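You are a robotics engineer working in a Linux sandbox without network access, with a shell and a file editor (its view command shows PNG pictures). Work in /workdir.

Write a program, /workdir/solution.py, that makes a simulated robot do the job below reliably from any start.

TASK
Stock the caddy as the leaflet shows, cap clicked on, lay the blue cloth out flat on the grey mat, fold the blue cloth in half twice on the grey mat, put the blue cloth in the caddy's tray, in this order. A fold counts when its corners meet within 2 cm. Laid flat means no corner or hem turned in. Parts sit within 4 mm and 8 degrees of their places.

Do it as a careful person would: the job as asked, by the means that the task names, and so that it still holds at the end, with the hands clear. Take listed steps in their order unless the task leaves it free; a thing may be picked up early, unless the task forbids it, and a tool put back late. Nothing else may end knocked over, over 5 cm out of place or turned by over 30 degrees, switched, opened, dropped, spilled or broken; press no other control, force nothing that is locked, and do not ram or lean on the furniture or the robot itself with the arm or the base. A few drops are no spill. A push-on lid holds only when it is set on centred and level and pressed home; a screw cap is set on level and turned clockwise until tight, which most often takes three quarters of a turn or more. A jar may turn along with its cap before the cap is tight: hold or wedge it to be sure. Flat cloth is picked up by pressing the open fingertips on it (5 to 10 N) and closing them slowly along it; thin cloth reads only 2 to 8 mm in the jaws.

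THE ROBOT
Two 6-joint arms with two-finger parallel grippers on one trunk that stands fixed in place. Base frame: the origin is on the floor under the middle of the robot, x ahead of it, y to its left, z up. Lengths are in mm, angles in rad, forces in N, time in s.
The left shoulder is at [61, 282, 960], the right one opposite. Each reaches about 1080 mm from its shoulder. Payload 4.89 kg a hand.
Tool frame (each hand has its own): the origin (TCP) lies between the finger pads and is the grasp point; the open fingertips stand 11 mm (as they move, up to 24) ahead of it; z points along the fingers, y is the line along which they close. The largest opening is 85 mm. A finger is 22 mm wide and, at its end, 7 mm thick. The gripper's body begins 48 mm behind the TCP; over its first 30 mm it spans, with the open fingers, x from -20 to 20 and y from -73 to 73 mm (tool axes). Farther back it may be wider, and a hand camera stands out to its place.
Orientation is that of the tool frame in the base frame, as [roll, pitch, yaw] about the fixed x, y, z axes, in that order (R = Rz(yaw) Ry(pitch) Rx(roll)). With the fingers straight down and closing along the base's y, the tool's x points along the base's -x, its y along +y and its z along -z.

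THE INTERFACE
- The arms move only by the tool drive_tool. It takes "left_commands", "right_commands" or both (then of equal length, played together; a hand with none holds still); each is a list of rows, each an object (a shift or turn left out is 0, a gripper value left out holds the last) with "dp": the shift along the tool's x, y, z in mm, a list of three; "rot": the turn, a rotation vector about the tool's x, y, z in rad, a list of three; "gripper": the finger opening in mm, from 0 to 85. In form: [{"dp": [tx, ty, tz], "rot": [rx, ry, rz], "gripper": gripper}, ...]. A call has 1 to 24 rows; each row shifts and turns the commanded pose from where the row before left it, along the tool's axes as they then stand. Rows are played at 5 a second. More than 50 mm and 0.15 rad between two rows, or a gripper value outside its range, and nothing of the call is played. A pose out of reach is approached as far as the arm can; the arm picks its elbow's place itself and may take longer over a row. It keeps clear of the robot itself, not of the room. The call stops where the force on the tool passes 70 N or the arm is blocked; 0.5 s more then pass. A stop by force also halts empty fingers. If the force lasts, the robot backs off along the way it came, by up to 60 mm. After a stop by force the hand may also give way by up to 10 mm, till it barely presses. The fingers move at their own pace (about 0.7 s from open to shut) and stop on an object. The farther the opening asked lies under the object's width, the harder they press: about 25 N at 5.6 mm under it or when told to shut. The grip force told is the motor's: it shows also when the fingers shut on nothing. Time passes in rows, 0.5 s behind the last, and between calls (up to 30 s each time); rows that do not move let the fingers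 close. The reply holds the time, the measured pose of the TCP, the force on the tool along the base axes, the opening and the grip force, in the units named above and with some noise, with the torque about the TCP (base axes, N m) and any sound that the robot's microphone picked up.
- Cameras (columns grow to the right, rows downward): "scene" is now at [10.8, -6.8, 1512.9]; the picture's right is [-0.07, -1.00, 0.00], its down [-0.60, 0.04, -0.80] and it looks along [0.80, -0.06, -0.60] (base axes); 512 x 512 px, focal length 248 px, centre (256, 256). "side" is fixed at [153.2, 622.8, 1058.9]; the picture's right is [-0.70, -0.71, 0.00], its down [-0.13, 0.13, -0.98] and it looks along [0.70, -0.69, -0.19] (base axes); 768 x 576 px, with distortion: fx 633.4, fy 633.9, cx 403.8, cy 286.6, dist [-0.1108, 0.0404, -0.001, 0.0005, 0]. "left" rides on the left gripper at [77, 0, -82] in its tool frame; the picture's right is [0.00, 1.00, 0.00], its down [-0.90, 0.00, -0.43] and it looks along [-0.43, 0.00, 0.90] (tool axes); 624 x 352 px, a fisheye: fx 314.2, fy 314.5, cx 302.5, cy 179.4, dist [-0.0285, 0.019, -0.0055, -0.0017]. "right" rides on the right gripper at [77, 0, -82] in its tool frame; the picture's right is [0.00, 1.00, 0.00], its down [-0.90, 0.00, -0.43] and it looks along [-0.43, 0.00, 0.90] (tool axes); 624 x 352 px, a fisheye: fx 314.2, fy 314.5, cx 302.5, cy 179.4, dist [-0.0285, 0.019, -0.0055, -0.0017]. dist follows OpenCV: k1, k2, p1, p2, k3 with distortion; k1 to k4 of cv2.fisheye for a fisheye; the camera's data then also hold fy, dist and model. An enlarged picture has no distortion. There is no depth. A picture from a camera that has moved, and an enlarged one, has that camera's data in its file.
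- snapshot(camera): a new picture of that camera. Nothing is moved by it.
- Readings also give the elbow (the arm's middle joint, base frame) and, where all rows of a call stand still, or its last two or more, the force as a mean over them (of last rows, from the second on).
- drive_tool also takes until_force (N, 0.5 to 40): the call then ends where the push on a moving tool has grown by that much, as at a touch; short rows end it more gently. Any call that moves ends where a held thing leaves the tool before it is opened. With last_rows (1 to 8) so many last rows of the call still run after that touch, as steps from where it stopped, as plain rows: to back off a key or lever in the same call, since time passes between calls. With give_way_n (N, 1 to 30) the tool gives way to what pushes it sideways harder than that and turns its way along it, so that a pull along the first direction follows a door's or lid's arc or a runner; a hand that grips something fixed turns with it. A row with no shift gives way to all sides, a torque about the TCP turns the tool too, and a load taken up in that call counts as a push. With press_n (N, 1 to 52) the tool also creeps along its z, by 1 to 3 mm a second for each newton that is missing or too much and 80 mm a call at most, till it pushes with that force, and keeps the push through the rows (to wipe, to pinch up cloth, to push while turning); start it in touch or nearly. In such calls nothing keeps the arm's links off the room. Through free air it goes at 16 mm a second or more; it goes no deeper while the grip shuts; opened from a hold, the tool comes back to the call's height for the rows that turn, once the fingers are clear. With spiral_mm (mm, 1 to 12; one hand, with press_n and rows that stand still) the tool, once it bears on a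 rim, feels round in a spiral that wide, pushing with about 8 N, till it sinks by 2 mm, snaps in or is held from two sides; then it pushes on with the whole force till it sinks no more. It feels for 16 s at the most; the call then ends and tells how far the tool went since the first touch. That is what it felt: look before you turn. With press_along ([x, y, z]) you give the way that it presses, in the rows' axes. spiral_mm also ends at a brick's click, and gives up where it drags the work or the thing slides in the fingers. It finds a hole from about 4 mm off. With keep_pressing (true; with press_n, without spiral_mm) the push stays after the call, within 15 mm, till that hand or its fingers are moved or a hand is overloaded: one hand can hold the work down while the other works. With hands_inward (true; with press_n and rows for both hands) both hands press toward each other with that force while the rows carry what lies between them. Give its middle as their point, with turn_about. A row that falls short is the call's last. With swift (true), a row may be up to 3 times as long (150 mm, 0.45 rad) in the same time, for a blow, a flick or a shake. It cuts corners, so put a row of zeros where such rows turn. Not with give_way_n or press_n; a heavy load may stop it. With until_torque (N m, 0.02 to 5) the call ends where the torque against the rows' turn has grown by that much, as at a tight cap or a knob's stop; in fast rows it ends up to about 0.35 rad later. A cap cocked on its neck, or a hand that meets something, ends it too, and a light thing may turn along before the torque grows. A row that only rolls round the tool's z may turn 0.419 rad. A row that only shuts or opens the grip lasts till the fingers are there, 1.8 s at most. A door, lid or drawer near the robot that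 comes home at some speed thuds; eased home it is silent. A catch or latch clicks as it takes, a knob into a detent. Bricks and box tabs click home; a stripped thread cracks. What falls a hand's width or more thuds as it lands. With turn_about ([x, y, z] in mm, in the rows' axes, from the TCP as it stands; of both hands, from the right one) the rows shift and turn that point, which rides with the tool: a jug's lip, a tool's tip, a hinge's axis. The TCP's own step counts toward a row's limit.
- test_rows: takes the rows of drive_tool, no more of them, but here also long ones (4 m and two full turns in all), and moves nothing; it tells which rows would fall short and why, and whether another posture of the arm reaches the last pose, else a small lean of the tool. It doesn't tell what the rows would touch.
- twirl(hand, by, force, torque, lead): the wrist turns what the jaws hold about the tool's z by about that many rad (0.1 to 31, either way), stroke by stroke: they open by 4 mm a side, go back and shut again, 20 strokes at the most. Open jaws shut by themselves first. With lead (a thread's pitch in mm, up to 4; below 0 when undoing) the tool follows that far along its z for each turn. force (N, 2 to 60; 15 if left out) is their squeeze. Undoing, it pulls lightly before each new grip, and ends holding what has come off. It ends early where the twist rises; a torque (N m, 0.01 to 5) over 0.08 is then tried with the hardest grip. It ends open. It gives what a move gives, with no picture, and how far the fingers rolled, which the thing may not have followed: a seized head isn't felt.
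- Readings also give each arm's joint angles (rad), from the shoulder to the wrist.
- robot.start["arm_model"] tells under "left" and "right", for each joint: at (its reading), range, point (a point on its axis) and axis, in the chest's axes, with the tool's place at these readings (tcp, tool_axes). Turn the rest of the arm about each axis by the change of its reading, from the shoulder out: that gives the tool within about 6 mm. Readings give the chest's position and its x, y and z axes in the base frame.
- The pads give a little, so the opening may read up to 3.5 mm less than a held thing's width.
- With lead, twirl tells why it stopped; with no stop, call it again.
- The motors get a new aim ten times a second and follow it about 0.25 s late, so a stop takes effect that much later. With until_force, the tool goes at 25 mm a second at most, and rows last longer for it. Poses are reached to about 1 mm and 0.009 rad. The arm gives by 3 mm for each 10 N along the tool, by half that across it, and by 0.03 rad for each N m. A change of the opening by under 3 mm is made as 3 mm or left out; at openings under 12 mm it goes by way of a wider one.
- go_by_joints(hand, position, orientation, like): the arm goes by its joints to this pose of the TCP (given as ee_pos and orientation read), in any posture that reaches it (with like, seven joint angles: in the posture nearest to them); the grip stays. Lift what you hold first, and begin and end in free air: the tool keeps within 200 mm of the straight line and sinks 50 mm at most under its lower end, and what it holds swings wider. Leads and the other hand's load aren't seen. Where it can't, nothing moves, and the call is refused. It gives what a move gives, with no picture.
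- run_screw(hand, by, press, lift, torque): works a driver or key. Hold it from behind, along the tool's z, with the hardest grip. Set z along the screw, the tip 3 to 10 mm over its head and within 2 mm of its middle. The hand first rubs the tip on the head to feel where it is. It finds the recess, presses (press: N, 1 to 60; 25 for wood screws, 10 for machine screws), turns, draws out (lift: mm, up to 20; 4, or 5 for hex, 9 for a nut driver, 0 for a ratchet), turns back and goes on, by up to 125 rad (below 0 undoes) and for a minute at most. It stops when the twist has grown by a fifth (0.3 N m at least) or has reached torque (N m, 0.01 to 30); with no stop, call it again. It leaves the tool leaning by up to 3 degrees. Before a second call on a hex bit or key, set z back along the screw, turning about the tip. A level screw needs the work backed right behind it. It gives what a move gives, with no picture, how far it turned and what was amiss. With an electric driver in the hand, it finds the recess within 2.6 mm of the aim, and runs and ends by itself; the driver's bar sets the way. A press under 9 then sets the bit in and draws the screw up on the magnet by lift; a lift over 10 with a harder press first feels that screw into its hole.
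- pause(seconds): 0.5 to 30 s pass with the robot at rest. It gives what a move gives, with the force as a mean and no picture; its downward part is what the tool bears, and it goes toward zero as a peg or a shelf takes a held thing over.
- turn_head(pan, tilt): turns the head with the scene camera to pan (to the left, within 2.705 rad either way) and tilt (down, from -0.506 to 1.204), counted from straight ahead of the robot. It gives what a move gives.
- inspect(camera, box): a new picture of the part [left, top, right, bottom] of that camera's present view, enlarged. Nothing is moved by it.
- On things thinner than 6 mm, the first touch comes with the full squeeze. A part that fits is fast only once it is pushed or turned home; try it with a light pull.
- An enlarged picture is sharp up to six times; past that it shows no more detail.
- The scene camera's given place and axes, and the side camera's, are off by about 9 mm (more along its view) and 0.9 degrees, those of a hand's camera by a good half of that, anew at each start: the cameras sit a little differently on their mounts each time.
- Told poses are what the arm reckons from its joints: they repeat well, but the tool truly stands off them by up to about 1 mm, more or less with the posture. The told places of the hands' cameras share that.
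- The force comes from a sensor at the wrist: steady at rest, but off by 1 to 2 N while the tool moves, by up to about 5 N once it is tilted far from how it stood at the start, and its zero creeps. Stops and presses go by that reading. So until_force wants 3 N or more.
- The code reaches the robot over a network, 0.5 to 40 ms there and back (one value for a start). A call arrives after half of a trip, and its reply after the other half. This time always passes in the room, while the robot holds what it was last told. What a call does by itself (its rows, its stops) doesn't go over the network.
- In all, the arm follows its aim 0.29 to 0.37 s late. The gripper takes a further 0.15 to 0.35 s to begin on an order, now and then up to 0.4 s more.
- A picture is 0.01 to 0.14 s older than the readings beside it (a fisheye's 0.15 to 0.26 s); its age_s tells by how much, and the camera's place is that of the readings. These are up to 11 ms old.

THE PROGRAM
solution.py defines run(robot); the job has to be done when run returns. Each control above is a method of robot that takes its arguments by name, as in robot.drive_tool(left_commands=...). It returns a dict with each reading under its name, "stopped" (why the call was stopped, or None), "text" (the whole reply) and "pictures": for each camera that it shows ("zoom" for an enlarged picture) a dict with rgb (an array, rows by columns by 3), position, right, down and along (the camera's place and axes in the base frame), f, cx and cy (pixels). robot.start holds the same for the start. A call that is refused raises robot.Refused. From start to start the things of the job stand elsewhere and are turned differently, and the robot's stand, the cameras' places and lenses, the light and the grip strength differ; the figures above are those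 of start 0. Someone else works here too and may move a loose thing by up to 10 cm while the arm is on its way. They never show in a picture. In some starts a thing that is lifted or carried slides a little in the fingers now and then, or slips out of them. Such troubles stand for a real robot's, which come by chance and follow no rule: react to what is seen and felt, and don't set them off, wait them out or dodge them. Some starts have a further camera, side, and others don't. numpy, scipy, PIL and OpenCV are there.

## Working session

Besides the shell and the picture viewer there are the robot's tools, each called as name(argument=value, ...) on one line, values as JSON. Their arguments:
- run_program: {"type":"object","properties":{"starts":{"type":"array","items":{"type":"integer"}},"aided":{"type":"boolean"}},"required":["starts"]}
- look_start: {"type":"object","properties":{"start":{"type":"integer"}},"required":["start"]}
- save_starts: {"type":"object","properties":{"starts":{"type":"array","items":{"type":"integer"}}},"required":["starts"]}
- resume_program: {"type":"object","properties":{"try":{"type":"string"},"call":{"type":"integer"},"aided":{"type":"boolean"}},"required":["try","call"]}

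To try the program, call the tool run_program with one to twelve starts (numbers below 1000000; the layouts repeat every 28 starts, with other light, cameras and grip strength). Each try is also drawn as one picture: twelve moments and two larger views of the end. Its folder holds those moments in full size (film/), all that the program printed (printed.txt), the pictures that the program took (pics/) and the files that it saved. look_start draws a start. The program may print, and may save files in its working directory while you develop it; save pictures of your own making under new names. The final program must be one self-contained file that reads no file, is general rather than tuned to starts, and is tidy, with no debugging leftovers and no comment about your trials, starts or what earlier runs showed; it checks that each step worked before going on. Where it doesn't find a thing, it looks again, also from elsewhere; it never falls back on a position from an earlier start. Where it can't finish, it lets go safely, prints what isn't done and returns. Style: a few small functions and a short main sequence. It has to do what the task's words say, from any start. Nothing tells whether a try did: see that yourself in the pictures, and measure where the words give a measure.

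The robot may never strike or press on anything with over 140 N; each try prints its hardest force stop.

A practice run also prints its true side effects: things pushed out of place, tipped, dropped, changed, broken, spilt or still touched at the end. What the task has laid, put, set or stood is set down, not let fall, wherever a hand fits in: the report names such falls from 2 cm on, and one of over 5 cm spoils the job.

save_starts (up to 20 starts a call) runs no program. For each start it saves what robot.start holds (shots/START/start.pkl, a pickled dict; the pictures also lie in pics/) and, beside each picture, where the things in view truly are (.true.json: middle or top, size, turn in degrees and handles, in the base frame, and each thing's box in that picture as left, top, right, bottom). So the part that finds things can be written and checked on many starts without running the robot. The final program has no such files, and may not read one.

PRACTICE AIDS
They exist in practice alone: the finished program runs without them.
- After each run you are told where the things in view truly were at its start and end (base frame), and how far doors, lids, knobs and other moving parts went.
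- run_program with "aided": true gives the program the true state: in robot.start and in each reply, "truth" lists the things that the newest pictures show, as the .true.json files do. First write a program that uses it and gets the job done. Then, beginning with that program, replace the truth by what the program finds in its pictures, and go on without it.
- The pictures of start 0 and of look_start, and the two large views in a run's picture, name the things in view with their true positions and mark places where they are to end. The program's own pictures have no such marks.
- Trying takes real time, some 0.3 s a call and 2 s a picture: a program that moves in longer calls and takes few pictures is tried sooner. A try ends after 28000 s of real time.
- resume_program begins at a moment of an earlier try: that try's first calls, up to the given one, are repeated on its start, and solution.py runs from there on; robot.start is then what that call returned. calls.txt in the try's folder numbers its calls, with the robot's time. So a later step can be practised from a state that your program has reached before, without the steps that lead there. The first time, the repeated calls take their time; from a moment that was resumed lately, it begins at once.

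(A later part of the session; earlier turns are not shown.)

```bash
cd /workdir; cat src/60_stock.py; cat /tmp/m3.py; cat dev/spy.py
```

```text
# ---------------------------------------------------------------- stocking the caddy

Hold = namedtuple("Hold", "hand part lie")      # a part in a hand, and its lie in the tool's frame
YAWS = np.arange(-10, 11) * np.pi / 12
LEANS = (0, 0.3, 0.55, 0.8, 1.0, -0.3, -0.55, -0.8, -1.0)


def hand_boxes(opening):
    """One half (y > 0) of the gripper and its camera, as low and high corners in the tool's frame."""
    w = opening / 2
    return np.array([[-11, w, 8, 11, w + 9, 24], [-12, w, -14, 12, w + 17, 8], [-20, w, -48, 20, 45 + 0.7 * w, -14],
                     [-20, 0, -90, 20, 76, -46], [-42, 0, -260, 42, 42, -85], [40, 0, -125, 100, 35, -75],
                     [-52, 0, -125, 0, 30, -78]]).reshape(-1, 2, 3)


def lowest_points(pose, opening):
    """The height of the lowest point of each of the hand's boxes."""
    up = pose.R[2] * [1, -np.sign(pose.R[2, 1]), 1]
    return pose.p[2] + (hand_boxes(opening) * up).min(1).sum(-1)


def clearance(pose, opening, balls):
    """How far the hand stays from some balls as it comes straight down to a pose."""
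    if not len(balls):
        return np.inf
    balls, boxes = np.asarray(balls), hand_boxes(opening)
    local = (balls[:, :3] - pose.p - UP * np.arange(0, 81, 20)[:, None, None]) @ pose.R
    local[..., 1] = abs(local[..., 1])
    outside = np.maximum(boxes[:, 0] - local[..., None, :], local[..., None, :] - boxes[:, 1]).clip(0)
    return (np.linalg.norm(outside, axis=-1) - balls[:, 3:]).min()


def roomiest(room, hand, part, choices):
    """Of (pose, cost) choices for handling a part, the one in reach that keeps best clear of things."""
    opening, best, least = part.width + 18, None, np.inf
    hard = room.balls(but=part) + room.walls
    for pose, cost in choices:
        hover = Pose(at_height(pose.p, max(room.level + HOVER, pose.p[2] + 60)), pose.R)
        if cost - 25 > least or min(slack(hand, pose), slack(hand, hover)) < 0 or abs(yaw_of(pose.R)) > 2.65:
            continue
        free = min(clearance(pose, opening, hard), lowest_points(pose, opening)[2:].min() - room.level - 5)
        cost -= min(free, 15) + min(clearance(pose, opening, room.heap), 10)
        if free > 3 and cost < least:
            best, least = pose, cost
    return best


def plan_grasp(rig, room, hand, part, leans):
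    """A pose for taking a part; the leans are counted from the part's axis."""
    lie = room.lies[part]
    frame = turn(UP * angle_of(lie.axis)) @ turn([0, np.arccos(lie.axis[2]), 0])
    point, choices = lie.foot + lie.axis * part.hold_at, []
    for lean in leans:
        for yaw in YAWS if lie.axis[2] > 0.9 else (0, np.pi):
            R = frame @ facing_down(yaw, lean)
            pose = Pose(point - 8 * R[:, 2], R)
            sunk = room.level_at(point) + 2.5 - lowest_points(pose, part.width + 18)[0]
            twist = abs(yaw_of(R) - yaw_of(rig.pose(hand).R))
            if sunk < 18:
                choices.append((raised(pose, max(sunk, 0)), 8 * abs(lean) + 3 * (lean < 0) + 2 * twist))
    return roomiest(room, hand, part, choices)


def upright_poses(hold, foot, yaws):
    """Poses of the hand that stand the held part on a point."""
    across = np.array([0.0, 1.0, 0.0])
    R = np.array([np.cross(across, hold.lie.axis), across, hold.lie.axis])
    return [Pose(foot - turn(UP * yaw) @ R @ hold.lie.foot, turn(UP * yaw) @ R) for yaw in yaws]


def close_look(rig, room, hand, part):
    """Finds a part, and its neighbours, with the camera of the hand that hovers over it."""
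    lie, wide = room.lies[part], rig.look(hand)
    near = lie.foot + lie.axis * part.hold_at
    for other, place in list(room.lies.items()):
        if other is not part and place.axis[2] > 0.9 and np.linalg.norm(place.foot - lie.foot) < 200:
            if not spot(room, other, wide, place.foot, 6):
                spot(room, other, wide, place.foot, 110, needed=0.6)
    view = rig.look(hand, at=grid(near, 65, 65))
    return (lie.axis[2] > 0.9 and spot(room, part, view, near, 9) or spot(room, part, view, near, 50, lying=True)
            or spot(room, part, wide, near, 150, lying=True))


def take(rig, room, hand, part, leans):
    """Grips a part; returns the hold, or None if the part has to be looked for again."""
    opening, hover = part.width + 18, None
    rest(rig, *(other for other in HANDS if other != hand))
    for _ in range(4):
        grasp = plan_grasp(rig, room, hand, part, leans)
        if grasp is None:
            return None
        last, hover = hover, Pose(at_height(grasp.p, room.level + HOVER), grasp.R)
        if last and np.linalg.norm(last.p - hover.p) < 12 and np.allclose(last.R, hover.R, atol=0.3):
            break
        rig.move(hand, *rig.over(hand, hover, hover.p[2]), grip=opening, exact=True)
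        if not close_look(rig, room, hand, part):
            return None
    else:
        return None
    trace("grasp", hand, part.name, grasp.p, yaw_of(grasp.R), grasp.R[2])
    rig.move(hand, hover, exact=True)
    if rig.move(hand, grasp, step=5, until_force=8, exact=True):
        rig.grip([hand], 0)
        if 0.65 * part.width < rig.width(hand) < part.width + 3:
            now, lie = rig.pose(hand), room.lies.pop(part)
            return Hold(hand, part, Lie((lie.foot - now.p) @ now.R * [1, 0, 1], unit(lie.axis @ now.R * [1, 0, 1])))
    let_go(rig, room, hand, opening)
    return None


def let_go(rig, room, hand, opening):
    rig.grip([hand], opening)
    now = rig.pose(hand)
    rig.move(hand, raised(now, 30), Pose(at_height(now.p, max(room.level + HOVER, now.p[2] + 60)), now.R),
             step=20, exact=True)


def holding(rig, hold):
    return rig.width(hold.hand) > 0.6 * hold.part.width and "left the tool" not in str(rig.reading["stopped"])


def lowest_way(room, hold, pose):
    """A pose, raised till the held part and the hand are clear of the table and of what stands on it."""
    things = np.array(room.balls() + room.heap)
    own = np.array(hold.part.balls(Lie(pose.p + pose.R @ hold.lie.foot, pose.R @ hold.lie.axis)))
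    least = room.level + 10 - min((own[:, 2] - own[:, 3]).min(), lowest_points(pose, hold.part.width).min())
    for dz in np.arange(max(least, 0), 200, 5):
        gaps = np.linalg.norm(own[:, None, :3] + UP * dz - things[:, :3], axis=-1) - own[:, 3:] - things[:, 3]
        if gaps.min() > 10 and clearance(raised(pose, dz), hold.part.width, things) > 4:
            break
    return raised(pose, dz)


def carry(rig, room, hold, *goals):
    """Carries a part through poses, no higher than the things on the way need; tells whether it is still held."""
    stops = [rig.pose(hold.hand), *goals]
    way = [lowest_way(room, hold, between(a, b, t)) for a, b in zip(stops, stops[1:])
           for t in np.linspace(0, 1, 2 + int(np.linalg.norm(b.p - a.p) / 20 + abs(yaw_of(b.R) - yaw_of(a.R)) / 0.3))]
    heights = ndimage.maximum_filter1d([pose.p[2] for pose in way], 3)
    rig.move(hold.hand, *(Pose(at_height(pose.p, z), pose.R) for pose, z in zip(way, heights)), step=22, exact=True)
    return holding(rig, hold)


def lower(rig, hold, goal, force):
    """Lowers the held part till it touches; tells how far over the goal that was, or None if it is lost."""
    rig.move(hold.hand, Pose(at_height(goal.p, rig.pose(hold.hand).p[2]), goal.R), exact=True)
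    if holding(rig, hold):
        rig.move(hold.hand, raised(goal, -12 - 0.6 * force), step=5, until_force=force)
    return rig.pose(hold.hand).p[2] - goal.p[2] if holding(rig, hold) else None


def free_spot(room):
    """A place on the mat that both hands reach, well away from the other parts."""
    spots = [placed(room.mat, (dx, dy, 0)) for dx in (-40, -120, 20) for dy in (20, -70, 110)]
    things = np.array([ball[:3] for ball in room.balls() + room.heap])
    return max(spots, key=lambda p: min(100, np.linalg.norm((things - p)[:, :2], axis=1).min()))


def stand_on_mat(rig, room, hold):
    """Stands the held part on the mat and lets go; tells whether it got there."""
    foot, now = free_spot(room), rig.pose(hold.hand)
    choices = [(pose, abs(yaw_of(pose.R) - yaw_of(now.R))) for pose in upright_poses(hold, foot, YAWS)]
    goal = roomiest(room, hold.hand, hold.part, choices) or max(choices, key=lambda c: slack(hold.hand, c[0]))[0]
    arrived = carry(rig, room, hold, goal) and lower(rig, hold, goal, 4) is not None
    trace("stand", arrived, rig.pose(hold.hand).p - goal.p)
    room.lies[hold.part] = Lie(foot, UP)
    let_go(rig, room, hold.hand, hold.part.width + 18)
    return arrived


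def over_socket(rig, room, part):
    """Brings the empty right hand over a part's place, and returns a close view of it."""
    foot = room.home(part).foot
    pose = Pose(at_height(foot, room.level + HOVER + 15), facing_down(room.caddy.angle + np.pi / 2))
    rest(rig, "left")
    rig.move("right", *rig.over("right", pose, pose.p[2]), grip=70, exact=True)
    return rig.look("right", at=[foot + UP * z + dxy for z in (0, 100) for dxy in grid(0, 35, 35)])


def measure_socket(rig, room, part):
    """Measures closely where a part has to go: its socket's rim or, for the cap, the cleaner."""
    for _ in range(3):
        view, foot = over_socket(rig, room, part), room.home(CLEANER).foot
        if part is CAP:
            lie, score = find_standing(CLEANER, view, foot, 12)
            centre = room.caddy.centre + lie.foot - foot
        else:
            centre, score = climb(lambda at, margin: rims_match(view, at, room.caddy.angle, margin, [part.socket]),
                                  room.caddy.centre, ((15, 1.5, 2.0), (1.5, 0.25, 0.8)))
        trace("socket", part.name, centre, score)
        if score > (0.35 if part is CAP else 0.55):
            room.caddy = Place(centre, room.caddy.angle)
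            return True
        survey_caddy(rig, room)
    return False


def follow_caddy(rig, room):
    """Tells whether the right hand's camera shows the caddy clearly elsewhere, and if so notes its new place."""
    view = rig.look("right")
    caddy, score = fit_caddy(view, room.caddy, 120)
    old = outline_match(view, room.caddy.centre[None], room.caddy.angle, 6)[0]
    trace("follow", caddy, score, old)
    moved = score > max(0.6, old + 0.2)
    if moved:
        room.caddy = caddy
    return moved


def push_home(rig, hold, goal):
    """Lowers a part into its socket, or the cap onto the cleaner, feeling for the way in if need be."""
    cap, hand, rig.sounds = hold.part is CAP, hold.hand, ""
    gap = lower(rig, hold, goal, 8)
    trace("gap", gap)
    if gap is not None and gap > (6 if cap else 14) and not rig.heard_click():
        rig.drive({hand: [{}, {}]}, press_n=9, spiral_mm=5)
        gap = rig.pose(hand).p[2] - goal.p[2] if holding(rig, hold) else None
        trace("gap after spiral", gap)
    if gap is None or gap > 14 or not cap:
        return gap is not None and gap <= 14
    for force in (20, 30):
        if not rig.heard_click():
            rig.move(hand, raised(rig.pose(hand), -force), step=2, until_force=force)
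    rig.move(hand, raised(rig.pose(hand), goal.p[2] - rig.pose(hand).p[2]), step=2, until_force=10)
    return rig.heard_click()


def seat(rig, room, hold):
    """Takes the held part to its place in the caddy; where that fails, it goes back on the mat."""
    for _ in range(3):
        foot, yaws = room.home(hold.part).foot, [room.caddy.angle + np.pi / 2]
        goal, = upright_poses(hold, foot, yaws)
        before, = upright_poses(hold, at_height(foot, room.level) - 70 * heading(room.caddy.angle), yaws)
        if not carry(rig, room, hold, before):
            break
        if not follow_caddy(rig, room):
            if carry(rig, room, hold, goal) and push_home(rig, hold, goal):
                let_go(rig, room, hold.hand, hold.part.width + 14)
                return True
            break
    if holding(rig, hold):
        stand_on_mat(rig, room, hold)
    else:
        let_go(rig, room, hold.hand, hold.part.width + 14)
    return False


def is_home(room, part, view):
    """Tells whether a view shows a part in its place."""
    foot = room.home(part).foot
    lie, score = find_standing(part, view, foot, 12)
    trace("home", part.name, lie.foot - foot, score)
    return score > 0.25 and np.linalg.norm(lie.foot - foot) < 6


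def fetch(rig, room, part):
    """Moves a part, or else the nearest one that is in its way, to the middle of the mat."""
    foot = room.lies[part].foot
    distances = {other: np.linalg.norm(lie.foot - foot) for other, lie in room.lies.items()}
    for mover in sorted((other for other in distances if distances[other] < 150), key=distances.get):
        leans = [lean for lean in LEANS if abs(lean) >= mover.lean]
        for hand in HANDS if room.lies[mover].foot[1] > 0 else HANDS[::-1]:
            if plan_grasp(rig, room, hand, mover, leans):
                hold = take(rig, room, hand, mover, leans)
                return hold is not None and stand_on_mat(rig, room, hold)
    return False


def stock_part(rig, room, part):
    """Brings one part to its place; what the right hand can't take as it stands goes by way of the mat."""
    for _ in range(10):
        if part not in room.lies:
            went_well = False
        elif room.lies[part].axis[2] > 0.9 and np.linalg.norm(room.lies[part].foot - room.home(part).foot) < 10:
            del room.lies[part]
            return room.seated.append(part)
        elif room.lies[part].axis[2] > 0.9 and plan_grasp(rig, room, "right", part, [part.lean]):
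            hold = measure_socket(rig, room, part) and take(rig, room, "right", part, [part.lean])
            if hold and seat(rig, room, hold) and is_home(room, part, over_socket(rig, room, part)):
                return room.seated.append(part)
            went_well = False
        else:
            went_well = fetch(rig, room, part)
        if not went_well:
            survey_caddy(rig, room)
            survey(rig, room)
    raise Trouble("the " + part.name + " is not in its place")


def stock_caddy(rig, room):
    survey_caddy(rig, room)
    survey(rig, room)
    for part in LEAFLET_ORDER:
        stock_part(rig, room, part)
V = {"P": 70, "more": 10, "deep": 25}
def run(robot):
    rig = Rig(Spy(robot))
    k = int(abs(robot.start["left_ee_pos"][0]) * 10) % 3
    V.update(({"cone": 40, "open": 60, "press": 6}, {"cone": 60, "open": 66, "press": 3}, {"cone": 60, "open": 46, "press": 3})[k])
    try:
        room = get_bearings(rig)
        trace("table", rig.mounts["scene"].round(5).tolist(), rig.mounts["left"].round(5).tolist(), rig.mounts["right"].round(5).tolist())
        trace("gains", {k: np.round(v, 3).tolist() for k, v in rig.gains.items()})
        trace("flat variant", V)
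        stock_caddy(rig, room)
        trace("flat begins", rig.reading["time_s"])
        put_in_tray(rig, room, fold_cloth(rig, room))
        outline = see_cloth(rig, room); quad, strays = quad_of(outline)
        trace("tray", sides_of(quad), strays)
        print("done", rig.reading["time_s"])
    except Trouble as e:
        print("trouble", e)

# ---------------------------------------------------------------- dev only
import time as _time, pickle as _pickle, traceback as _tb, sys as _sys
np.set_printoptions(precision=2, suppress=True, linewidth=200)
_LOG = []
def _fmt(a):
    if isinstance(a, (float, np.floating)): return f"{a:.3f}"
    if isinstance(a, tuple): return "(" + ", ".join(_fmt(x) for x in a) + ")"
    return str(a)
def trace(*a):
    with open("log.txt", "a") as f: f.write("## " + " ".join(_fmt(x) for x in a) + "\n")
class Spy:
    def __init__(s, robot):
        s.r = robot; s.start = robot.start; s.Refused = robot.Refused; s.n = 0; s.truth = {}
        open("log.txt", "w").close(); s.note(robot.start)
    def note(s, r):
        out = ""
        for t in r.get("truth", []) or []:
            key = [t.get(k) for k in ("centre", "tilt", "own_corners", "lies_open", "top_z") if k in t]
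            if s.truth.get(t["name"], [None])[0] != key and key: out += f"      T {t['name']} {key}\n"
            s.truth[t["name"]] = (key, t)
        return out
    def __getattr__(s, name):
        def call(**kw):
            s.n += 1
            r = getattr(s.r, name)(**kw)
            line = f"{s.n} {r.get('time_s')} {name[:5]} " + " ".join(f"{k.replace('_commands', '')}={len(v) if 'commands' in k else v}" for k, v in kw.items())
            for h in ("left", "right"):
                if h + "_commands" in kw or kw.get("hand") == h:
                    line += f" {h[0]}{r[h+'_ee_pos']} F{r[h+'_wrist_force']} w{r[h+'_gripper_width']} g{r[h+'_grasp_force']}"
            if name not in ("snapshot", "inspect"):
                note = r["text"].split("time_s")[0].strip()
                extra = {k: v for k, v in r.items() if k not in s.start and k != "truth" and "joints allow" not in k and "mean force" not in k}
                if note or r["stopped"] or extra: line += f" !! {(r['stopped'] or '')[:110]} | {note.replace(r['stopped'] or '@', '')} {extra or ''}"
            with open("log.txt", "a") as f: f.write(line + "\n" + s.note(r))
            return r
        return call
def peek(rig, *hands):
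    if V.get("peek"):
        c = (tip_of(rig, "left") + tip_of(rig, "right")) / 2 if span_of(rig) < 330 else tip_of(rig, "right")
        if not hands: rig.look("scene", at=grid(c - UP * 40, 150, 150))
        for h in hands: rig.look(h, at=grid(tip_of(rig, h) - UP * 20, 50, 50))
    return True
```

```bash
cd /workdir; cat src/70_seecloth.py src/75_cloth.py; cat dev/cl.py dev/res.py dev/at.py dev/ed.py
```

```text
# ---------------------------------------------------------------- seeing the cloth

CLOTH_SIDE = 295.0
Corner = namedtuple("Corner", "p inward angle index")


def cloth_outline(view, centre, reach):
    """The cloth's outline on the table, counterclockwise, as points 2 mm apart; None if it doesn't show."""
    points = grid(centre + UP * 2, reach, 1.0)
    mask = ~opened(~largest(opened(painted("blue", view.sample(points)) > 0.5, 3)), 7)
    if mask.sum() < 400:
        return None
    ring = max(cv2.findContours(mask.astype(np.uint8), cv2.RETR_EXTERNAL, cv2.CHAIN_APPROX_NONE)[0], key=len)[:, 0]
    ring = ndimage.gaussian_filter1d(points[ring[:, 1], ring[:, 0]], 1.5, axis=0, mode="wrap") - UP * 2
    ring = ring[::1 if area_of(ring) > 0 else -1]
    run = np.r_[0, np.cumsum(np.linalg.norm(np.diff(ring, axis=0), axis=1))]
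    return np.column_stack([np.interp(np.arange(0, run[-1], 2.0), run, values) for values in ring.T])


def cloth_along(view, centre, direction, half):
    """How much of a strip through a point is cloth, for each mm along a direction."""
    points = centre + UP * 2 + grid(0 * UP, half, 1.0) @ turn(UP * angle_of(direction)).T
    return np.mean(painted("blue", view.sample(points)) > 0.5, 1)


def area_of(outline):
    return np.cross(outline, np.roll(outline, -1, 0))[:, 2].sum() / 2


def corners_of(outline, widest=2.2, arm=14):
    """The places where an outline turns sharply outward."""
    before, after = (unit(np.roll(outline, k, 0) - outline + 1e-9) for k in (arm, -arm))
    angles = np.arctan2(np.cross(after, before)[:, 2], np.sum(after * before, 1)) % (2 * np.pi)
    sharp = (angles == ndimage.minimum_filter1d(angles, 2 * arm + 1, mode="wrap")) & (angles < widest)
    return [Corner(outline[i], unit(before[i] + after[i]), angles[i], i) for i in np.flatnonzero(sharp)]


def see_cloth(rig, room, hands=HANDS):
    """The cloth's whole outline, seen from the head with the free hands out of the way."""
    def look_at(centre):
        rest(rig, *hands)
        outline = cloth_outline(rig.look("scene", at=grid(centre, 270, 270)), centre, 270)
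        if outline is not None:
            room.cloth = at_height((outline.min(0) + outline.max(0)) / 2, room.level)
        return outline if outline is not None and abs(outline - centre).max() < 262 else None

    for _ in range(2):
        outline = look_at(room.cloth)
        if outline is not None:
            return outline
    for view, patch, reach in sightings(rig, room, room.cloth):
        outline = cloth_outline(view, patch, reach)
        if outline is not None:
            look_at(outline.mean(0))
            outline = look_at(room.cloth)
        if outline is not None:
            return outline
    raise Trouble("the cloth is not found")


def free_hems(outline, corner):
    """The whole hems that an outline shows next to a point, the likeliest first; each is a corner for either hand."""
    hems = []
    corners = corners_of(outline, 2.45) if corner is not None else []
    for a in corners:
        for b in corners:
            length, off = np.linalg.norm(b.p - a.p), min(np.linalg.norm(c.p - corner) for c in (a, b))
            if 0.75 < length / CLOTH_SIDE < 1.08 and off < 45:
                between_them = np.roll(outline, -a.index, 0)[:(b.index - a.index) % len(outline)]
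                bulge = np.cross(between_them - a.p, unit(b.p - a.p))[:, 2]
                fault = max(bulge.max(), -0.5 * bulge.min()) + 0.3 * abs(length - CLOTH_SIDE) + \
                    25 * (abs(a.angle - np.pi / 2) + abs(b.angle - np.pi / 2))
                trace("hem", a.p[:2], b.p[:2], length, a.angle, b.angle, bulge.min(), bulge.max(), fault)
                hems.append((fault, {"right": a, "left": b}))
    return [hem for fault, hem in sorted(hems, key=lambda hem: hem[0]) if fault < 75]


def quad_of(outline, direction):
    """The four-sided figure that fits an outline: its corners, and for each how far the outline strays from it there.
    They come as far left, near left, near right and far right, looking in a direction, or to the right of it along a strip."""
    box = cv2.boxPoints(cv2.minAreaRect(outline[:, :2].astype(np.float32)))
    quad = np.array([at_height(p, outline[0, 2]) for p in box])
    quad = quad[::1 if area_of(quad) > 0 else -1]
    quad = np.roll(quad, -np.argmax(unit(quad - np.roll(quad, -1, 0)) @ heading(direction)), 0)
    quad = np.roll(quad, int(sides_of(quad)[0] < 0.65 * sides_of(quad)[1]), 0)
    for _ in range(2):
        hems = unit(np.roll(quad, -1, 0) - quad)
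        depth = np.cross(hems[:, None], outline - quad[:, None])[..., 2]
        nearest = np.argmin(depth, 0)
        lines = [cv2.fitLine(outline[nearest == k, :2].astype(np.float32), cv2.DIST_L1, 0, 0.01, 0.01)[:, 0]
                 if np.sum(nearest == k) > 9 else np.r_[hems[k, :2], quad[k, :2]] for k in range(4)]
        for k, (a, b) in enumerate(zip(np.roll(lines, 1, 0), lines)):
            quad[k, :2] = a[2:] + a[:2] * np.linalg.lstsq(np.c_[a[:2], -b[:2]], b[2:] - a[2:], rcond=None)[0][0]
    distances = np.linalg.norm(outline - quad[:, None], axis=-1)
    strays = [max(distances[k].min(), abs(depth.min(0))[np.argmin(distances, 0) == k].max(initial=0)) for k in range(4)]
    return quad, np.array(strays)


def sides_of(quad):
    return np.linalg.norm(np.roll(quad, -1, 0) - quad, axis=1)


def axes_of(quad):
    """The directions ahead and to the left in a four-sided figure."""
    ahead = unit(quad[0] - quad[1] + quad[3] - quad[2])
    return ahead, np.cross(UP, ahead)


def on_mat(room, points):
    return abs((points - room.mat.centre) @ turn(UP * room.mat.angle))[:, :2].max() < MAT_SIDE / 2 - 3
# ---------------------------------------------------------------- handling the cloth

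# A pinch is a point for the fingertips, a yaw and a sway (the level direction and angle by which the fingers
# are swung). The cloth's ridge between the jaws runs along heading(yaw).
Pinch = namedtuple("Pinch", "p yaw sway", defaults=[0 * UP])
OUTWARD = {hand: -SIDE[hand] * np.pi / 2 for hand in HANDS}     # yaws of hands side by side, with their cameras apart


def tips_at(pinch, opening=0, lean=0.0, sway=0 * UP):
    R = turn(np.cross(pinch.sway + sway, UP)) @ facing_down(pinch.yaw, lean)
    return Pose(pinch.p + UP * (abs(R[2, :2]) @ [11, opening / 2 + 7]) - tip_ahead(opening) * R[:, 2], R)


def pinch_pose(room, hand, pinch, opening=30):
    """The hand's pose with its fingertips on the table at a pinch; None if that is out of reach or hemmed in."""
    for lean in sorted(np.linspace(-0.4, 0.4, 9), key=abs):
        pose = tips_at(pinch._replace(p=at_height(pinch.p, room.level_at(pinch.p))), opening, lean)
        if slack(hand, raised(pose, 70)) > 3:
            return pose if abs(pinch.yaw) < 2.65 and clearance(pose, opening, room.balls() + room.walls) > 3 else None
    return None


def carrying_pose(hand, pinch):
    """The hand's pose with its fingertips at a pinch in the air, leaning outward as far as the reach needs."""
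    outward = unit(at_height(pinch.p - [60, 420 * SIDE[hand], 0], 0))
    poses = [tips_at(pinch, sway=lean * outward) for lean in np.arange(0, 1.0, 0.05)]
    return next((pose for pose in poses if slack(hand, pose) > 8), poses[-1])


def tip_of(rig, hand):
    pose = rig.pose(hand)
    return pose.p + tip_ahead(0) * pose.R[:, 2]


def span_of(rig):
    return np.linalg.norm((tip_of(rig, "left") - tip_of(rig, "right"))[:2])


def turned(rig, pinches, middle, swing=0.0, sway=1.0):
    """Pinches as far apart as the hands now are, round a new middle, turned by an angle and with part of their sway."""
    R, half = turn(UP * swing), at_height(tip_of(rig, "left") - tip_of(rig, "right"), 0) / 2
    return {hand: Pinch(middle + SIDE[hand] * R @ half, pinch.yaw + swing, sway * R @ pinch.sway) for hand, pinch in pinches.items()}


def shift_row(rig, hand, shift, **more):
    return {"dp": (rig.pose(hand).R.T @ shift).tolist(), **more}


def lift(rig, hands, height, step=20):
    """Takes hands straight up, as far as they reach."""
    poses = {hand: raised(rig.pose(hand), height) for hand in hands}
    for hand, pose in poses.items():
        if slack(hand, pose) < 8:
            poses[hand] = carrying_pose(hand, Pinch(tip_of(rig, hand) + UP * height, yaw_of(pose.R)))
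    return rig.follow(poses, step=step)


def hover(rig, room, pinches):
    """Brings the hands over their pinches; returns what each hand's camera sees round its pinch, or None."""
    poses = {hand: pinch_pose(room, hand, pinch) for hand, pinch in pinches.items()}
    if None in poses.values():
        return None
    ways = {hand: rig.over(hand, raised(pose, 70), room.level + HOVER) for hand, pose in poses.items()}
    if not rig.follow(*({hand: way[min(k, len(way) - 1)] for hand, way in ways.items()} for k in range(3)), grip=70, step=48):
        return None
    rig.drive({hand: [{}] for hand in pinches})
    return {hand: rig.look(hand, at=grid(pinch.p, 55, 55)) for hand, pinch in pinches.items()}


def touch_down(rig, room, pinches, opening, force):
    """Sets the fingertips on the cloth at pinches; tells whether they got there."""
    poses = {hand: pinch_pose(room, hand, pinch, opening) for hand, pinch in pinches.items()}
    return (None not in poses.values()
            and rig.follow({hand: raised(pose, 45) for hand, pose in poses.items()}, grip=opening, exact=True)
            and rig.follow({hand: raised(pose, 6) for hand, pose in poses.items()}, step=12)
            and rig.drive({hand: [{}] * 9 for hand in poses}, press_n=force))


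def holds_cloth(rig, *hands):
    return all(1.0 < rig.width(hand) < 16 for hand in hands) and "left the tool" not in str(rig.reading["stopped"])


def pinch_up(rig, room, pinches):
    """Presses the open fingertips on the cloth and closes them slowly, a second time where a hand has missed;
    tells whether both hands hold it."""
    hands = list(pinches)
    for opening in (30, 36):
        if not touch_down(rig, room, {hand: pinches[hand] for hand in hands}, opening, 7):
            return False
        rig.drive({hand: [{"gripper": float(g)} for g in (*range(opening - 6, 4, -6), 0, 0)] for hand in hands}, press_n=7)
        rig.drive({hand: [{}] * 6 for hand in hands}, press_n=2)
        trace("pinch", {hand: (rig.width(hand), rig.squeeze(hand)) for hand in hands})
        firm = 0.93 * max(map(rig.squeeze, HANDS))
        hands = [hand for hand in hands if not holds_cloth(rig, hand) or rig.width(hand) < 1.8 and rig.squeeze(hand) < firm]
        if not hands:
            return True
    return holds_cloth(rig, *pinches)


def sweep(rig, *stops, step=20, **options):
    """Moves the pinching hands through stops, each a pinch for each hand; tells whether they still hold the cloth."""
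    there = rig.follow(*({hand: carrying_pose(hand, pinch) for hand, pinch in stop.items()} for stop in stops),
                       step=step, **options)
    return there and holds_cloth(rig, *stops[0])


def laying_way(room, end, travel, length, brush=None, landing=((1, 18), (14, 4))):
    """The way of a held edge that wipes the hanging hem back, lays the cloth down and drags it on till over an end.
    The hem is wiped over the table's edge, or else brushed along the top for a given way. The edge comes down
    backward, so that the flap outside the jaws is brushed outward."""
    if brush is None:
        back = next(back for back in range(0, 900, 4) if within(room.table, end - travel * back) < -40)
        wipe = (back, length + 15), (back, length - 35)
    else:
        wipe = (length + brush, length + 10), (length, length - 16)
    return [at_height(end - travel * back, room.level + height) for back, height in (*wipe, (30, 36), (0, 26), *landing)]


def lift_off(rig, room, hands):
    lift(rig, hands, 45, step=15)
    lift(rig, hands, max(5, room.level + HOVER - min(rig.pose(hand).p[2] for hand in hands)), step=30)


def release(rig, room, hands, drag=0 * UP):
    """Opens the hands pressed on the cloth, which smooths out their pinches, drags it taut and takes them up."""
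    rig.drive({hand: [{}] * 7 for hand in hands}, press_n=5)
    rig.drive({hand: [shift_row(rig, hand, drag / 9, gripper=opening) for opening in (10, 14, 18, 22, 26, 30, 34, 34, 34)] + [{}] * 2
               for hand in hands}, press_n=5)
    lift_off(rig, room, hands)


def give_up(rig, room, hands):
    """Lets down on the mat whatever of the cloth the hands still hold."""
    holders = [hand for hand in hands if 1.0 < rig.width(hand) < 16]
    trace("pinch", "give up", holders)
    if holders and max(tip_of(rig, hand)[2] for hand in holders) > room.level + 60:
        rest(rig, *(hand for hand in hands if hand not in holders))
        room.cloth = placed(room.mat, (-30, 30, 0))
        way = laying_way(room, room.cloth - [0, 110, 0], -heading(np.pi / 2), 300, 0)
        offsets = {hand: at_height(tip_of(rig, hand) - np.mean([tip_of(rig, h) for h in holders], 0), 0) for hand in holders}
        sweep(rig, *({hand: Pinch(p + offsets[hand], yaw_of(rig.pose(hand).R), 0.4 * heading(OUTWARD[hand])) for hand in holders}
                     for p in way))
    if holders:
        release(rig, room, holders)
    lift_off(rig, room, [hand for hand in hands if rig.pose(hand).p[2] < room.level + HOVER - 10] or hands)
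"""cloth digest of logs: python3 dev/cl.py run... ; prints traces with the true corner gaps"""
import sys,re,itertools
import numpy as np
for run in sys.argv[1:]:
    print('==',run); T=None; n=0
    for l in open(f'/workdir/runs/{run}/log.txt'):
        if l.startswith('      T blue'): T=eval(l[l.index('[['):])
        elif l[0].isdigit():
            n=l.split()[0]
            if 'short by' in l or 'blocked' in l or 'left the tool' in l: print('  ',n,l[l.index('!!'):][:150].strip())
        elif re.match(r'## (quad|state|pinch|stretch|kite|gaps|flat|iron|tray)',l):
            s=''
            if T and re.match(r'## (quad|state|gaps|flat|tray)',l):
                c=np.array(T[1]); s=' | true '+str([int(np.linalg.norm(c[i]-c[j])) for i,j in ((0,1),(1,2),(2,3),(3,0),(0,2),(1,3))])+f' open {T[2]} top {T[3]-740:.0f}'
            print(n,re.sub(r'(\d)\.\d+',r'\1',l[3:].strip())[:130] if l[3:7] in('quad','stre','kite') else l[3:].strip()[:130],s)
"""python3 dev/res.py RUN main.py -> builds solution.py with restore() for that run"""
import sys,re,subprocess
import numpy as np
run,main=sys.argv[1:3]
L=open(f'/workdir/runs/{run}/log.txt').read().split('\n')
tab=next(l for l in L if l.startswith('## table'))
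m=[eval(x) for x in re.findall(r'\[[^\]]*,[^\]]*\]',tab)][:3]
g=next(l for l in L if l.startswith('## gains'))[9:]
def place(l):
    a=re.search(r'\(\[([^\]]*)\], ([-\d.]+)\)',l); return [float(x) for x in a[1].split()],float(a[2])
mats=[place(l) for l in L if l.startswith('## calib')]
mat=(np.mean([x[0] for x in mats],0).tolist(),float(np.mean([x[1] for x in mats])))
cad=[place(l) for l in L if l.startswith('## caddy')][-1]
code=f'''
def restore(robot):
    spy = Spy(robot)
    spy.start = dict(robot.start); spy.start["pictures"] = {{c: robot.snapshot(camera=c)["pictures"][c] for c in ("scene", "left", "right")}}
    rig = Rig(spy)
    rig.mounts = dict(zip(("scene", "left", "right"), map(np.array, {m})))
    rig.gains = {{k: np.array(v) for k, v in {g}.items()}}
    room = Room(Place(np.array({mat[0]}), {mat[1]}), find_table(rig.lens("scene"), {mat[0][2]}), None)
    room.edge = Place(placed(room.mat, (-215, 0, 0)), room.mat.angle)
    room.caddy = Place(np.array({cad[0]}), {cad[1]})
    trace("table", *{m}); trace("gains", {g})
    trace("calib", room.mat); trace("caddy", room.caddy)
    return rig, room
'''
open('/tmp/_res.py','w').write(code+open(main).read())
subprocess.run(['bash','/workdir/dev/build.sh','/tmp/_res.py'])
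"""python3 dev/at.py run:call ... : the head's (or any) picture taken at a logged call, cropped to the cloth"""
import cv2,glob,json,sys,numpy as np
ims=[]; W,H=530,380
for a in sys.argv[1:]:
    run,call=a.split(':')
    calls=[l.split()[0] for l in open(f'/workdir/runs/{run}/log.txt') if l[0].isdigit() and l.split()[2] in('inspe','snaps')]
    fs=sorted(glob.glob(f'/workdir/runs/{run}/pics/*.png'),key=lambda f:int(f.split('/')[-1].split('_')[0]))
    fs=fs[len(fs)-len(calls):]
    f=fs[calls.index(call)]
    im=cv2.imread(f); b=(im[...,0].astype(int)-im[...,2]>50); b=cv2.morphologyEx(b.astype(np.uint8),cv2.MORPH_OPEN,np.ones((9,9)))
    n,lab,st,_=cv2.connectedComponentsWithStats(b)
    if n>1:
        x,y,ww,hh,_=st[1+np.argmax(st[1:,4])]; im=im[max(0,y-15):y+hh+15,max(0,x-15):x+ww+15]
    s=min(W/im.shape[1],H/im.shape[0]); im=cv2.resize(im,None,fx=s,fy=s,interpolation=cv2.INTER_AREA)
    c=np.zeros((H,W,3),np.uint8); c[:im.shape[0],:im.shape[1]]=im[:H,:W]; cv2.putText(c,a[4:]+' '+f.split('/')[-1][:3],(5,15),0,0.5,(0,255,255),1); ims.append(c)
while len(ims)%3: ims.append(ims[0]*0)
cv2.imwrite('/tmp/a.png',np.vstack([np.hstack(ims[i:i+3]) for i in range(0,len(ims),3)]))
def sub(f,a,b,n=1):
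    f='/workdir/src/'+f if '/' not in f else f
    s=open(f).read(); assert s.count(a)==n,(f,a,s.count(a)); open(f,'w').write(s.replace(a,b))
def cut(f,a,b,new):
    f='/workdir/src/'+f if '/' not in f else f
    s=open(f).read(); i=s.index(a); j=s.index(b,i) if b else len(s); open(f,'w').write(s[:i]+new+s[j:])
```

```bash
cd /workdir; for s in 1 14 15 21 10; do python3 dev/cl.py 071_start$s | grep -E "==|state|overhang|!!" | sed -E 's/([0-9]{2,})\.[0-9]+/\1/g; s/ +/ /g' | cut -c1-150; done; grep -E "^## caddy|^## spot sprayer" runs/028_start5/log.txt | tail -22 | cut -c1-170
```

```text
== 071_start1
45 state 0.228 [123 104 249 150] [31 9.92 16 24] 
68 state 0.924 [300 293 279 282] [52 5.43 7.3 4.12] | true [287, 273, 212, 237, 408, 286] open 0.91 top 14
68 pinch overhang [266 -31 32 308] 
82 pinch overhang [261 -35 -26 272] 
91 pinch overhang [261 -35 -26 272] 
100 pinch overhang [261 -35 -26 271] 
109 pinch overhang [261 -35 -26 271] 
119 state 0.968 [297 292 298 294] [52 3.51 9.51 5.92] | true [285, 287, 228, 226, 406, 302] open 0.9 top 13
 131 !! stopped in row 12 (right hand): the held thing left the tool; the commanded pose is now the measured one | {'stopped in row 12 (right hand)': 
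143 state 0.278 [334 105 218 107 ] [35 21 32 23] | true [112, 132, 124, 121, 243, 30] open 0.29 top 52
166 state 0.655 [289 205 260 229] [25 24 18 20] | true [235, 164, 148, 238, 373, 120] open 0.65 top 24
189 state 0.725 [137 293 298 327] [28 15 3.32 24] | true [293, 287, 269, 144, 390, 166] open 0.69 top 17
212 state 0.776 [276 190 303 307] [ 4.92 6.25 14 30. ] | true [146, 253, 274, 272, 393, 229] open 0.78 top 23
236 state 0.975 [297 297 286 289] [ 5.44 2.82 7.64 17] | true [290, 292, 288, 264, 413, 388] open 0.96 top 15
236 pinch overhang [319 22 40 326] 
250 pinch overhang [274 -24 -22 277] 
== 071_start14
46 state 0.229 [124 105 249 150] [31 8.46 17 22] 
69 state 0.934 [298 293 278 283 ] [44 5.86 8.2 3.32] | true [287, 273, 233, 253, 409, 322] open 0.92 top 14
69 pinch overhang [271 -24 32 307] 
83 pinch overhang [260 -36 -24 269] 
92 pinch overhang [260 -36 -24 269] 
101 pinch overhang [260 -36 -24 270. ] 
110 pinch overhang [260 -36 -24 269] 
120 state 0.976 [297 292 294. 294] [42 3.25 9.05 3.12] | true [287, 287, 246, 243, 407, 338] open 0.91 top 11
150 state 0.964 [285 297 287 289] [ 2.49 12 2.92 7.67] | true [288, 280, 277, 286, 414, 385] open 0.96 top 13
 151 !! | {'left hand out of reach, approached as far as the arm can': 'row 15 (row 15: the arm would meet the other arm; short by 3.0 mm and 0.0 rad)
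156 state 0.965 [285 297 288 289] [ 2.64 13 2.9 7.53] | true [288, 280, 277, 286, 414, 385] open 0.96 top 13
 161 !! | {'left hand out of reach, approached as far as the arm can': 'row 1 (row 1: the arm would meet the other arm; short by 15 mm and 0.0 rad)', 
166 state 0.965 [285 297 287 288] [ 2.47 13 3.06 7.81] | true [288, 280, 277, 286, 414, 385] open 0.96 top 13
 171 !! | {'left hand out of reach, approached as far as the arm can': 'row 1 (row 1: the arm would meet the other arm; short by 13 mm and 0.0 rad)'}
176 state 0.966 [285 297 288 288] [ 2.57 13 3. 7.48] | true [288, 280, 277, 286, 414, 385] open 0.96 top 13
 181 !! | {'left hand out of reach, approached as far as the arm can': 'row 1 (row 1: the arm would meet the other arm; short by 11 mm and 0.0 rad)'}
186 state 0.965 [285 297 287 289 ] [ 2.48 13 2.81 7.81] | true [288, 280, 277, 286, 414, 385] open 0.96 top 13
 191 !! | {'left hand out of reach, approached as far as the arm can': 'row 1 (row 1: the arm would meet the other arm; short by 10 mm and 0.0 rad)'}
== 071_start15
44 state 0.229 [123 105 251 151 ] [30 9.11 15 24] 
67 state 0.946 [297 289 288 287] [44 5.76 8.02 6.54] | true [283, 275, 220, 245, 409, 302] open 0.93 top 14
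67 pinch overhang [269 -26 26 313 ] 
81 pinch overhang [258 -35 -27 277] 
95 pinch overhang [258 -36 -23 277] 
109 pinch overhang [258 -36 -23 277 ] 
118 pinch overhang [258 -36 -23 277] 
128 state 0.982 [295. 293 301 294] [41 4.99 9.76 5.44] | true [286, 283, 232, 236, 404, 319] open 0.91 top 13
152 state 0.924 [264 296 283 292] [7.68 5.35 2.57 9.04] | true [282, 289, 248, 295, 392, 396] open 0.91 top 17
152 pinch overhang [295 31 35 318] 
165 pinch overhang [269 -23 -23 274] 
180 state 0.990 [281 296 300 296] [4.28 2.1 7.73 3.44] | true [293, 294, 287, 295, 418, 408] open 0.98 top 13
180 pinch overhang [334 52 31 331] 
194 pinch overhang [264 -37. -21 279] 
208 pinch overhang [264 -37 -17 280] 
222 pinch overhang [264 -38 -17 280 ] 
236 pinch overhang [264 -38 -17 281] 
251 state 1.021 [303 295 298 297. ] [4.73 3.59 6.75 4.07] | true [292, 292, 289, 295, 416, 410] open 0.99 top 7
251 pinch overhang [264 -38 -17 280] 
265 pinch overhang [263 -39 -17 280] 
278 pinch overhang [263 -39 -17 280] 
292 pinch overhang [263 -39 -17 280 ] 
306 pinch overhang [263 -39 -18 280] 
320 state 1.020 [303 294 298 297] [4.99 3.22 6.8 4.14] | true [292, 291, 287, 295, 416, 408] open 0.98 top 7
320 pinch overhang [263 -38 -17 280] 
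334 pinch overhang [263 -38 -18 280] 
348 pinch overhang [263 -38 -18 280] 
362 pinch overhang [263 -39 -18 280] 
376 pinch overhang [263 -39 -17 280] 
391 state 1.021 [303 295 299 297] [4.79 3.76 7.1 3.59] | true [292, 291, 287, 295, 415, 410] open 0.98 top 7
391 pinch overhang [263 -39 -18 280] 
405 pinch overhang [263 -39 -18 280] 
419 pinch overhang [263 -39 -18 280] 
433 pinch overhang [263 -39 -18 280] 
447 pinch overhang [263 -39 -17 280] 
== 071_start21
45 state 0.227 [123 105 249 149] [31 9.12 16 24 ] 
68 state 0.946 [289 290 289 278] [10 2.32 11 6.53] | true [285, 280, 277, 290, 410, 391] open 0.93 top 14
92 state 0.971 [292 295 294 287] [ 3.65 8. 6.6 11] | true [287, 292, 280, 269, 412, 384] open 0.97 top 16
92 pinch overhang [320 28 40 334] 
106 pinch overhang [271 -24 -24 277] 
121 state 1.007 [295 297 297 294] [ 5.84 4.48 11 3.87] | true [295, 293, 291, 288, 418, 406] open 1.0 top 11
145 state 0.990 [287 295 298 296 ] [ 5.67 13 3.97 1.71] | true [293, 295, 292, 279, 412, 407] open 0.98 top 12
 146 !! | {'left hand out of reach, approached as far as the arm can': 'row 16 (row 16: the arm would meet the other arm; short by 4.0 mm and 0.0 rad)
151 state 0.990 [287 295 298 296] [ 5.63 12 3.16 2.05] | true [293, 295, 292, 279, 412, 407] open 0.98 top 12
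 152 !! | {'left hand out of reach, approached as far as the arm can': 'row 16 (row 16: the arm would meet the other arm; short by 4.0 mm and 0.0 rad)
157 state 0.990 [287 295 298 296] [ 5.75 13 3.64 1.98] | true [293, 295, 292, 279, 412, 407] open 0.98 top 12
 158 !! | {'left hand out of reach, approached as far as the arm can': 'row 16 (row 16: the arm would meet the other arm; short by 4.0 mm and 0.0 rad)
163 state 0.990 [287 295 298 296] [ 5.91 13 3.78 2.19] | true [293, 295, 292, 279, 412, 407] open 0.98 top 12
 164 !! | {'left hand out of reach, approached as far as the arm can': 'row 16 (row 16: the arm would meet the other arm; short by 4.0 mm and 0.0 rad)
== 071_start10
46 state 0.227 [122 105 250 150] [31 8.98 16 24] 
69 state 0.870 [275 290 295 247 ] [13 2.14 16 12] | true [284, 279, 237, 289, 389, 380] open 0.86 top 30
93 state 0.982 [297 296. 291 287] [ 5.89 8.61 6.49 11] | true [288, 292, 291, 275, 417, 393] open 0.97 top 15
93 pinch overhang [325 28 38 329] 
107 pinch overhang [275 -24 -25 278] 
122 state 1.001 [298 295 290 295] [5.6 4.51 4.93 4.56] | true [294, 293, 285, 294, 414, 410] open 0.99 top 12
122 pinch overhang [332 33 32 322] 
135 pinch overhang [278 -25 -25 278] 
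148 pinch overhang [286 290 140 144] 
162 pinch overhang [283 -20 -20 290] 
175 pinch overhang [298 137 140 300] 
187 pinch overhang [143 -16 -15 143] 
## caddy ([ 774.27 -372.56  739.56], -0.004) 0.845
## spot sprayer cap ([863.27 165.94 739.56], [0. 0. 1.]) 0.719
## spot sprayer cap ([853.27 155.94 739.56], [0. 0. 1.]) 0.000
## spot sprayer cap ([925.52 160.19 739.56], [0. 0. 1.]) 0.052
## spot sprayer cap ([864.52 166.19 739.56], [0. 0. 1.]) 0.787
## caddy ([ 774.77 -373.56  739.56], 0.007) 0.859
## spot sprayer cap ([854.31 113.25 752.06], [ 0.22 -0.98  0.  ]) 0.802
## spot sprayer cap ([857.77  98.94 739.56], [0. 0. 1.]) 0.657
## spot sprayer cap ([854.77 102.69 739.56], [0. 0. 1.]) 0.334
## spot sprayer cap ([853.06 113.   752.06], [ 0.22 -0.98  0.  ]) 0.772
## spot sprayer cap ([857.52 101.19 739.56], [0. 0. 1.]) 0.594
## spot sprayer cap ([857.27  99.19 739.56], [0. 0. 1.]) 0.372
## spot sprayer cap ([859.48  86.89 752.06], [-0.22  0.98  0.  ]) 0.782
## caddy ([1025.75 -433.42  739.56], -2.977) 0.373
## caddy None 0.000
## caddy None 0.000
## caddy None 0.000
## caddy None 0.000
## caddy None 0.000
## caddy None 0.000
```

```bash
cd /workdir; grep -n -B4 -A1 "^## caddy" runs/028_start5/log.txt | tail -52 | cut -c1-160 | head -30; ls runs/028_start5/pics | tail -30 | tr '\n' ' '; cat dev/pics.py
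```

```text
47-## table [5.58378, -5.68746, 22.72366, 0.00407, -0.01809, 0.01428] [0.20969, 0.31124, 4.46579, -0.01122, -0.00058, -0.00603] [0.56178, -1.78267, 5.07143, -0.
48-## gains {'scene': [1.011, 1.0, 0.975], 'left': [1.006, 1.0, 0.99], 'right': [1.047, 1.0, 0.978]}
49-## flat variant {'P': 70, 'more': 10, 'deep': 25, 'cone': 60, 'open': 66, 'press': 3}
50-44 None inspe camera=scene box=[279, 220, 431, 300]
51:## caddy ([ 774.27 -372.56  739.56], -0.004) 0.845
52-45 None inspe camera=scene box=[89, 226, 233, 311]
--
153-102 186.6 drive left=2 l[822.8, 70.5, 787.4] F[0.2, 0.7, -0.7] w43.5 g0.1
154-103 189.0 drive left=9 l[823.0, 70.3, 889.2] F[-0.1, 0.2, -0.7] w43.5 g0.0
155-104 192.2 drive left=13 l[600.0, 479.8, 1100.7] F[0.5, 0.1, -0.4] w43.5 g0.0
156-105 None inspe camera=scene box=[279, 220, 431, 300]
157:## caddy ([ 774.77 -373.56  739.56], 0.007) 0.859
158-106 None inspe camera=scene box=[89, 226, 233, 311]
--
188-## spot sprayer cap ([857.27  99.19 739.56], [0. 0. 1.]) 0.372
189-## spot sprayer cap ([859.48  86.89 752.06], [-0.22  0.98  0.  ]) 0.782
190-120 205.0 drive right=16 r[854.0, 89.0, 914.2] F[0.2, 0.3, 0.0] w43.3 g0.1 !!  |  {'right hand out of reach, approached as far as the arm can': 'row 2 (row 
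191-121 None inspe camera=scene box=[279, 220, 431, 300]
192:## caddy ([1025.75 -433.42  739.56], -2.977) 0.373
193-122 None inspe camera=scene box=[193, 223, 331, 305]
194:## caddy None 0.000
195-123 None inspe camera=scene box=[89, 226, 233, 311]
196:## caddy None 0.000
197-124 206.7 drive right=19 r[852.4, 88.5, 932.8] F[0.6, -0.3, -1.1] w85.3 g0.1 !!  |  {'right hand out of reach, approached as far as the arm can': 'row 1 (ro
--
199-126 210.9 drive right=14 r[599.5, -480.7, 1099.8] F[0.4, 0.4, 0.5] w85.3 g0.0
200-127 214.5 drive right=15 r[741.4, -49.5, 1072.5] F[-0.5, 0.3, 0.1] w85.3 g0.0
201-128 215.7 drive right=3 r[741.2, -50.6, 1074.6] F[-0.2, 0.1, -0.2] w85.3 g0.1
202-129 None snaps camera=right
203:## caddy None 0.000
134_right.json 134_right.png 135_zoom.json 135_zoom.png 137_right.json 137_right.png 138_zoom.json 138_zoom.png 140_right.json 140_right.png 141_zoom.json 141_zoom.png 143_right.json 143_right.png 144_zoom.json 144_zoom.png 146_zoom.json 146_zoom.png 147_zoom.json 147_zoom.png 148_zoom.json 148_zoom.png 155_right.json 155_right.png 157_right.json 157_right.png 162_left.json 162_left.png 165_left.json 165_left.png """python3 dev/pics.py RUN [first] [last] -> sheet of a run's pictures"""
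import glob,cv2,sys,numpy as np
fs=sorted(glob.glob(f'/workdir/runs/{sys.argv[1]}/pics/*.png'))
a=int(sys.argv[2]) if len(sys.argv)>2 else 0; b=int(sys.argv[3]) if len(sys.argv)>3 else None
fs=fs[a:b]; ims=[]; W,H=400,300
for f in fs:
    im=cv2.imread(f); s=min(W/im.shape[1],H/im.shape[0]); im=cv2.resize(im,None,fx=s,fy=s,interpolation=cv2.INTER_AREA)
    c=np.zeros((H,W,3),np.uint8); c[:im.shape[0],:im.shape[1]]=im; cv2.putText(c,f.split('/')[-1][:-4],(5,15),0,0.5,(0,255,255),1); ims.append(c)
while len(ims)%4: ims.append(ims[0]*0)
cv2.imwrite('/tmp/a.png',np.vstack([np.hstack(ims[i:i+4]) for i in range(0,len(ims),4)]))
```

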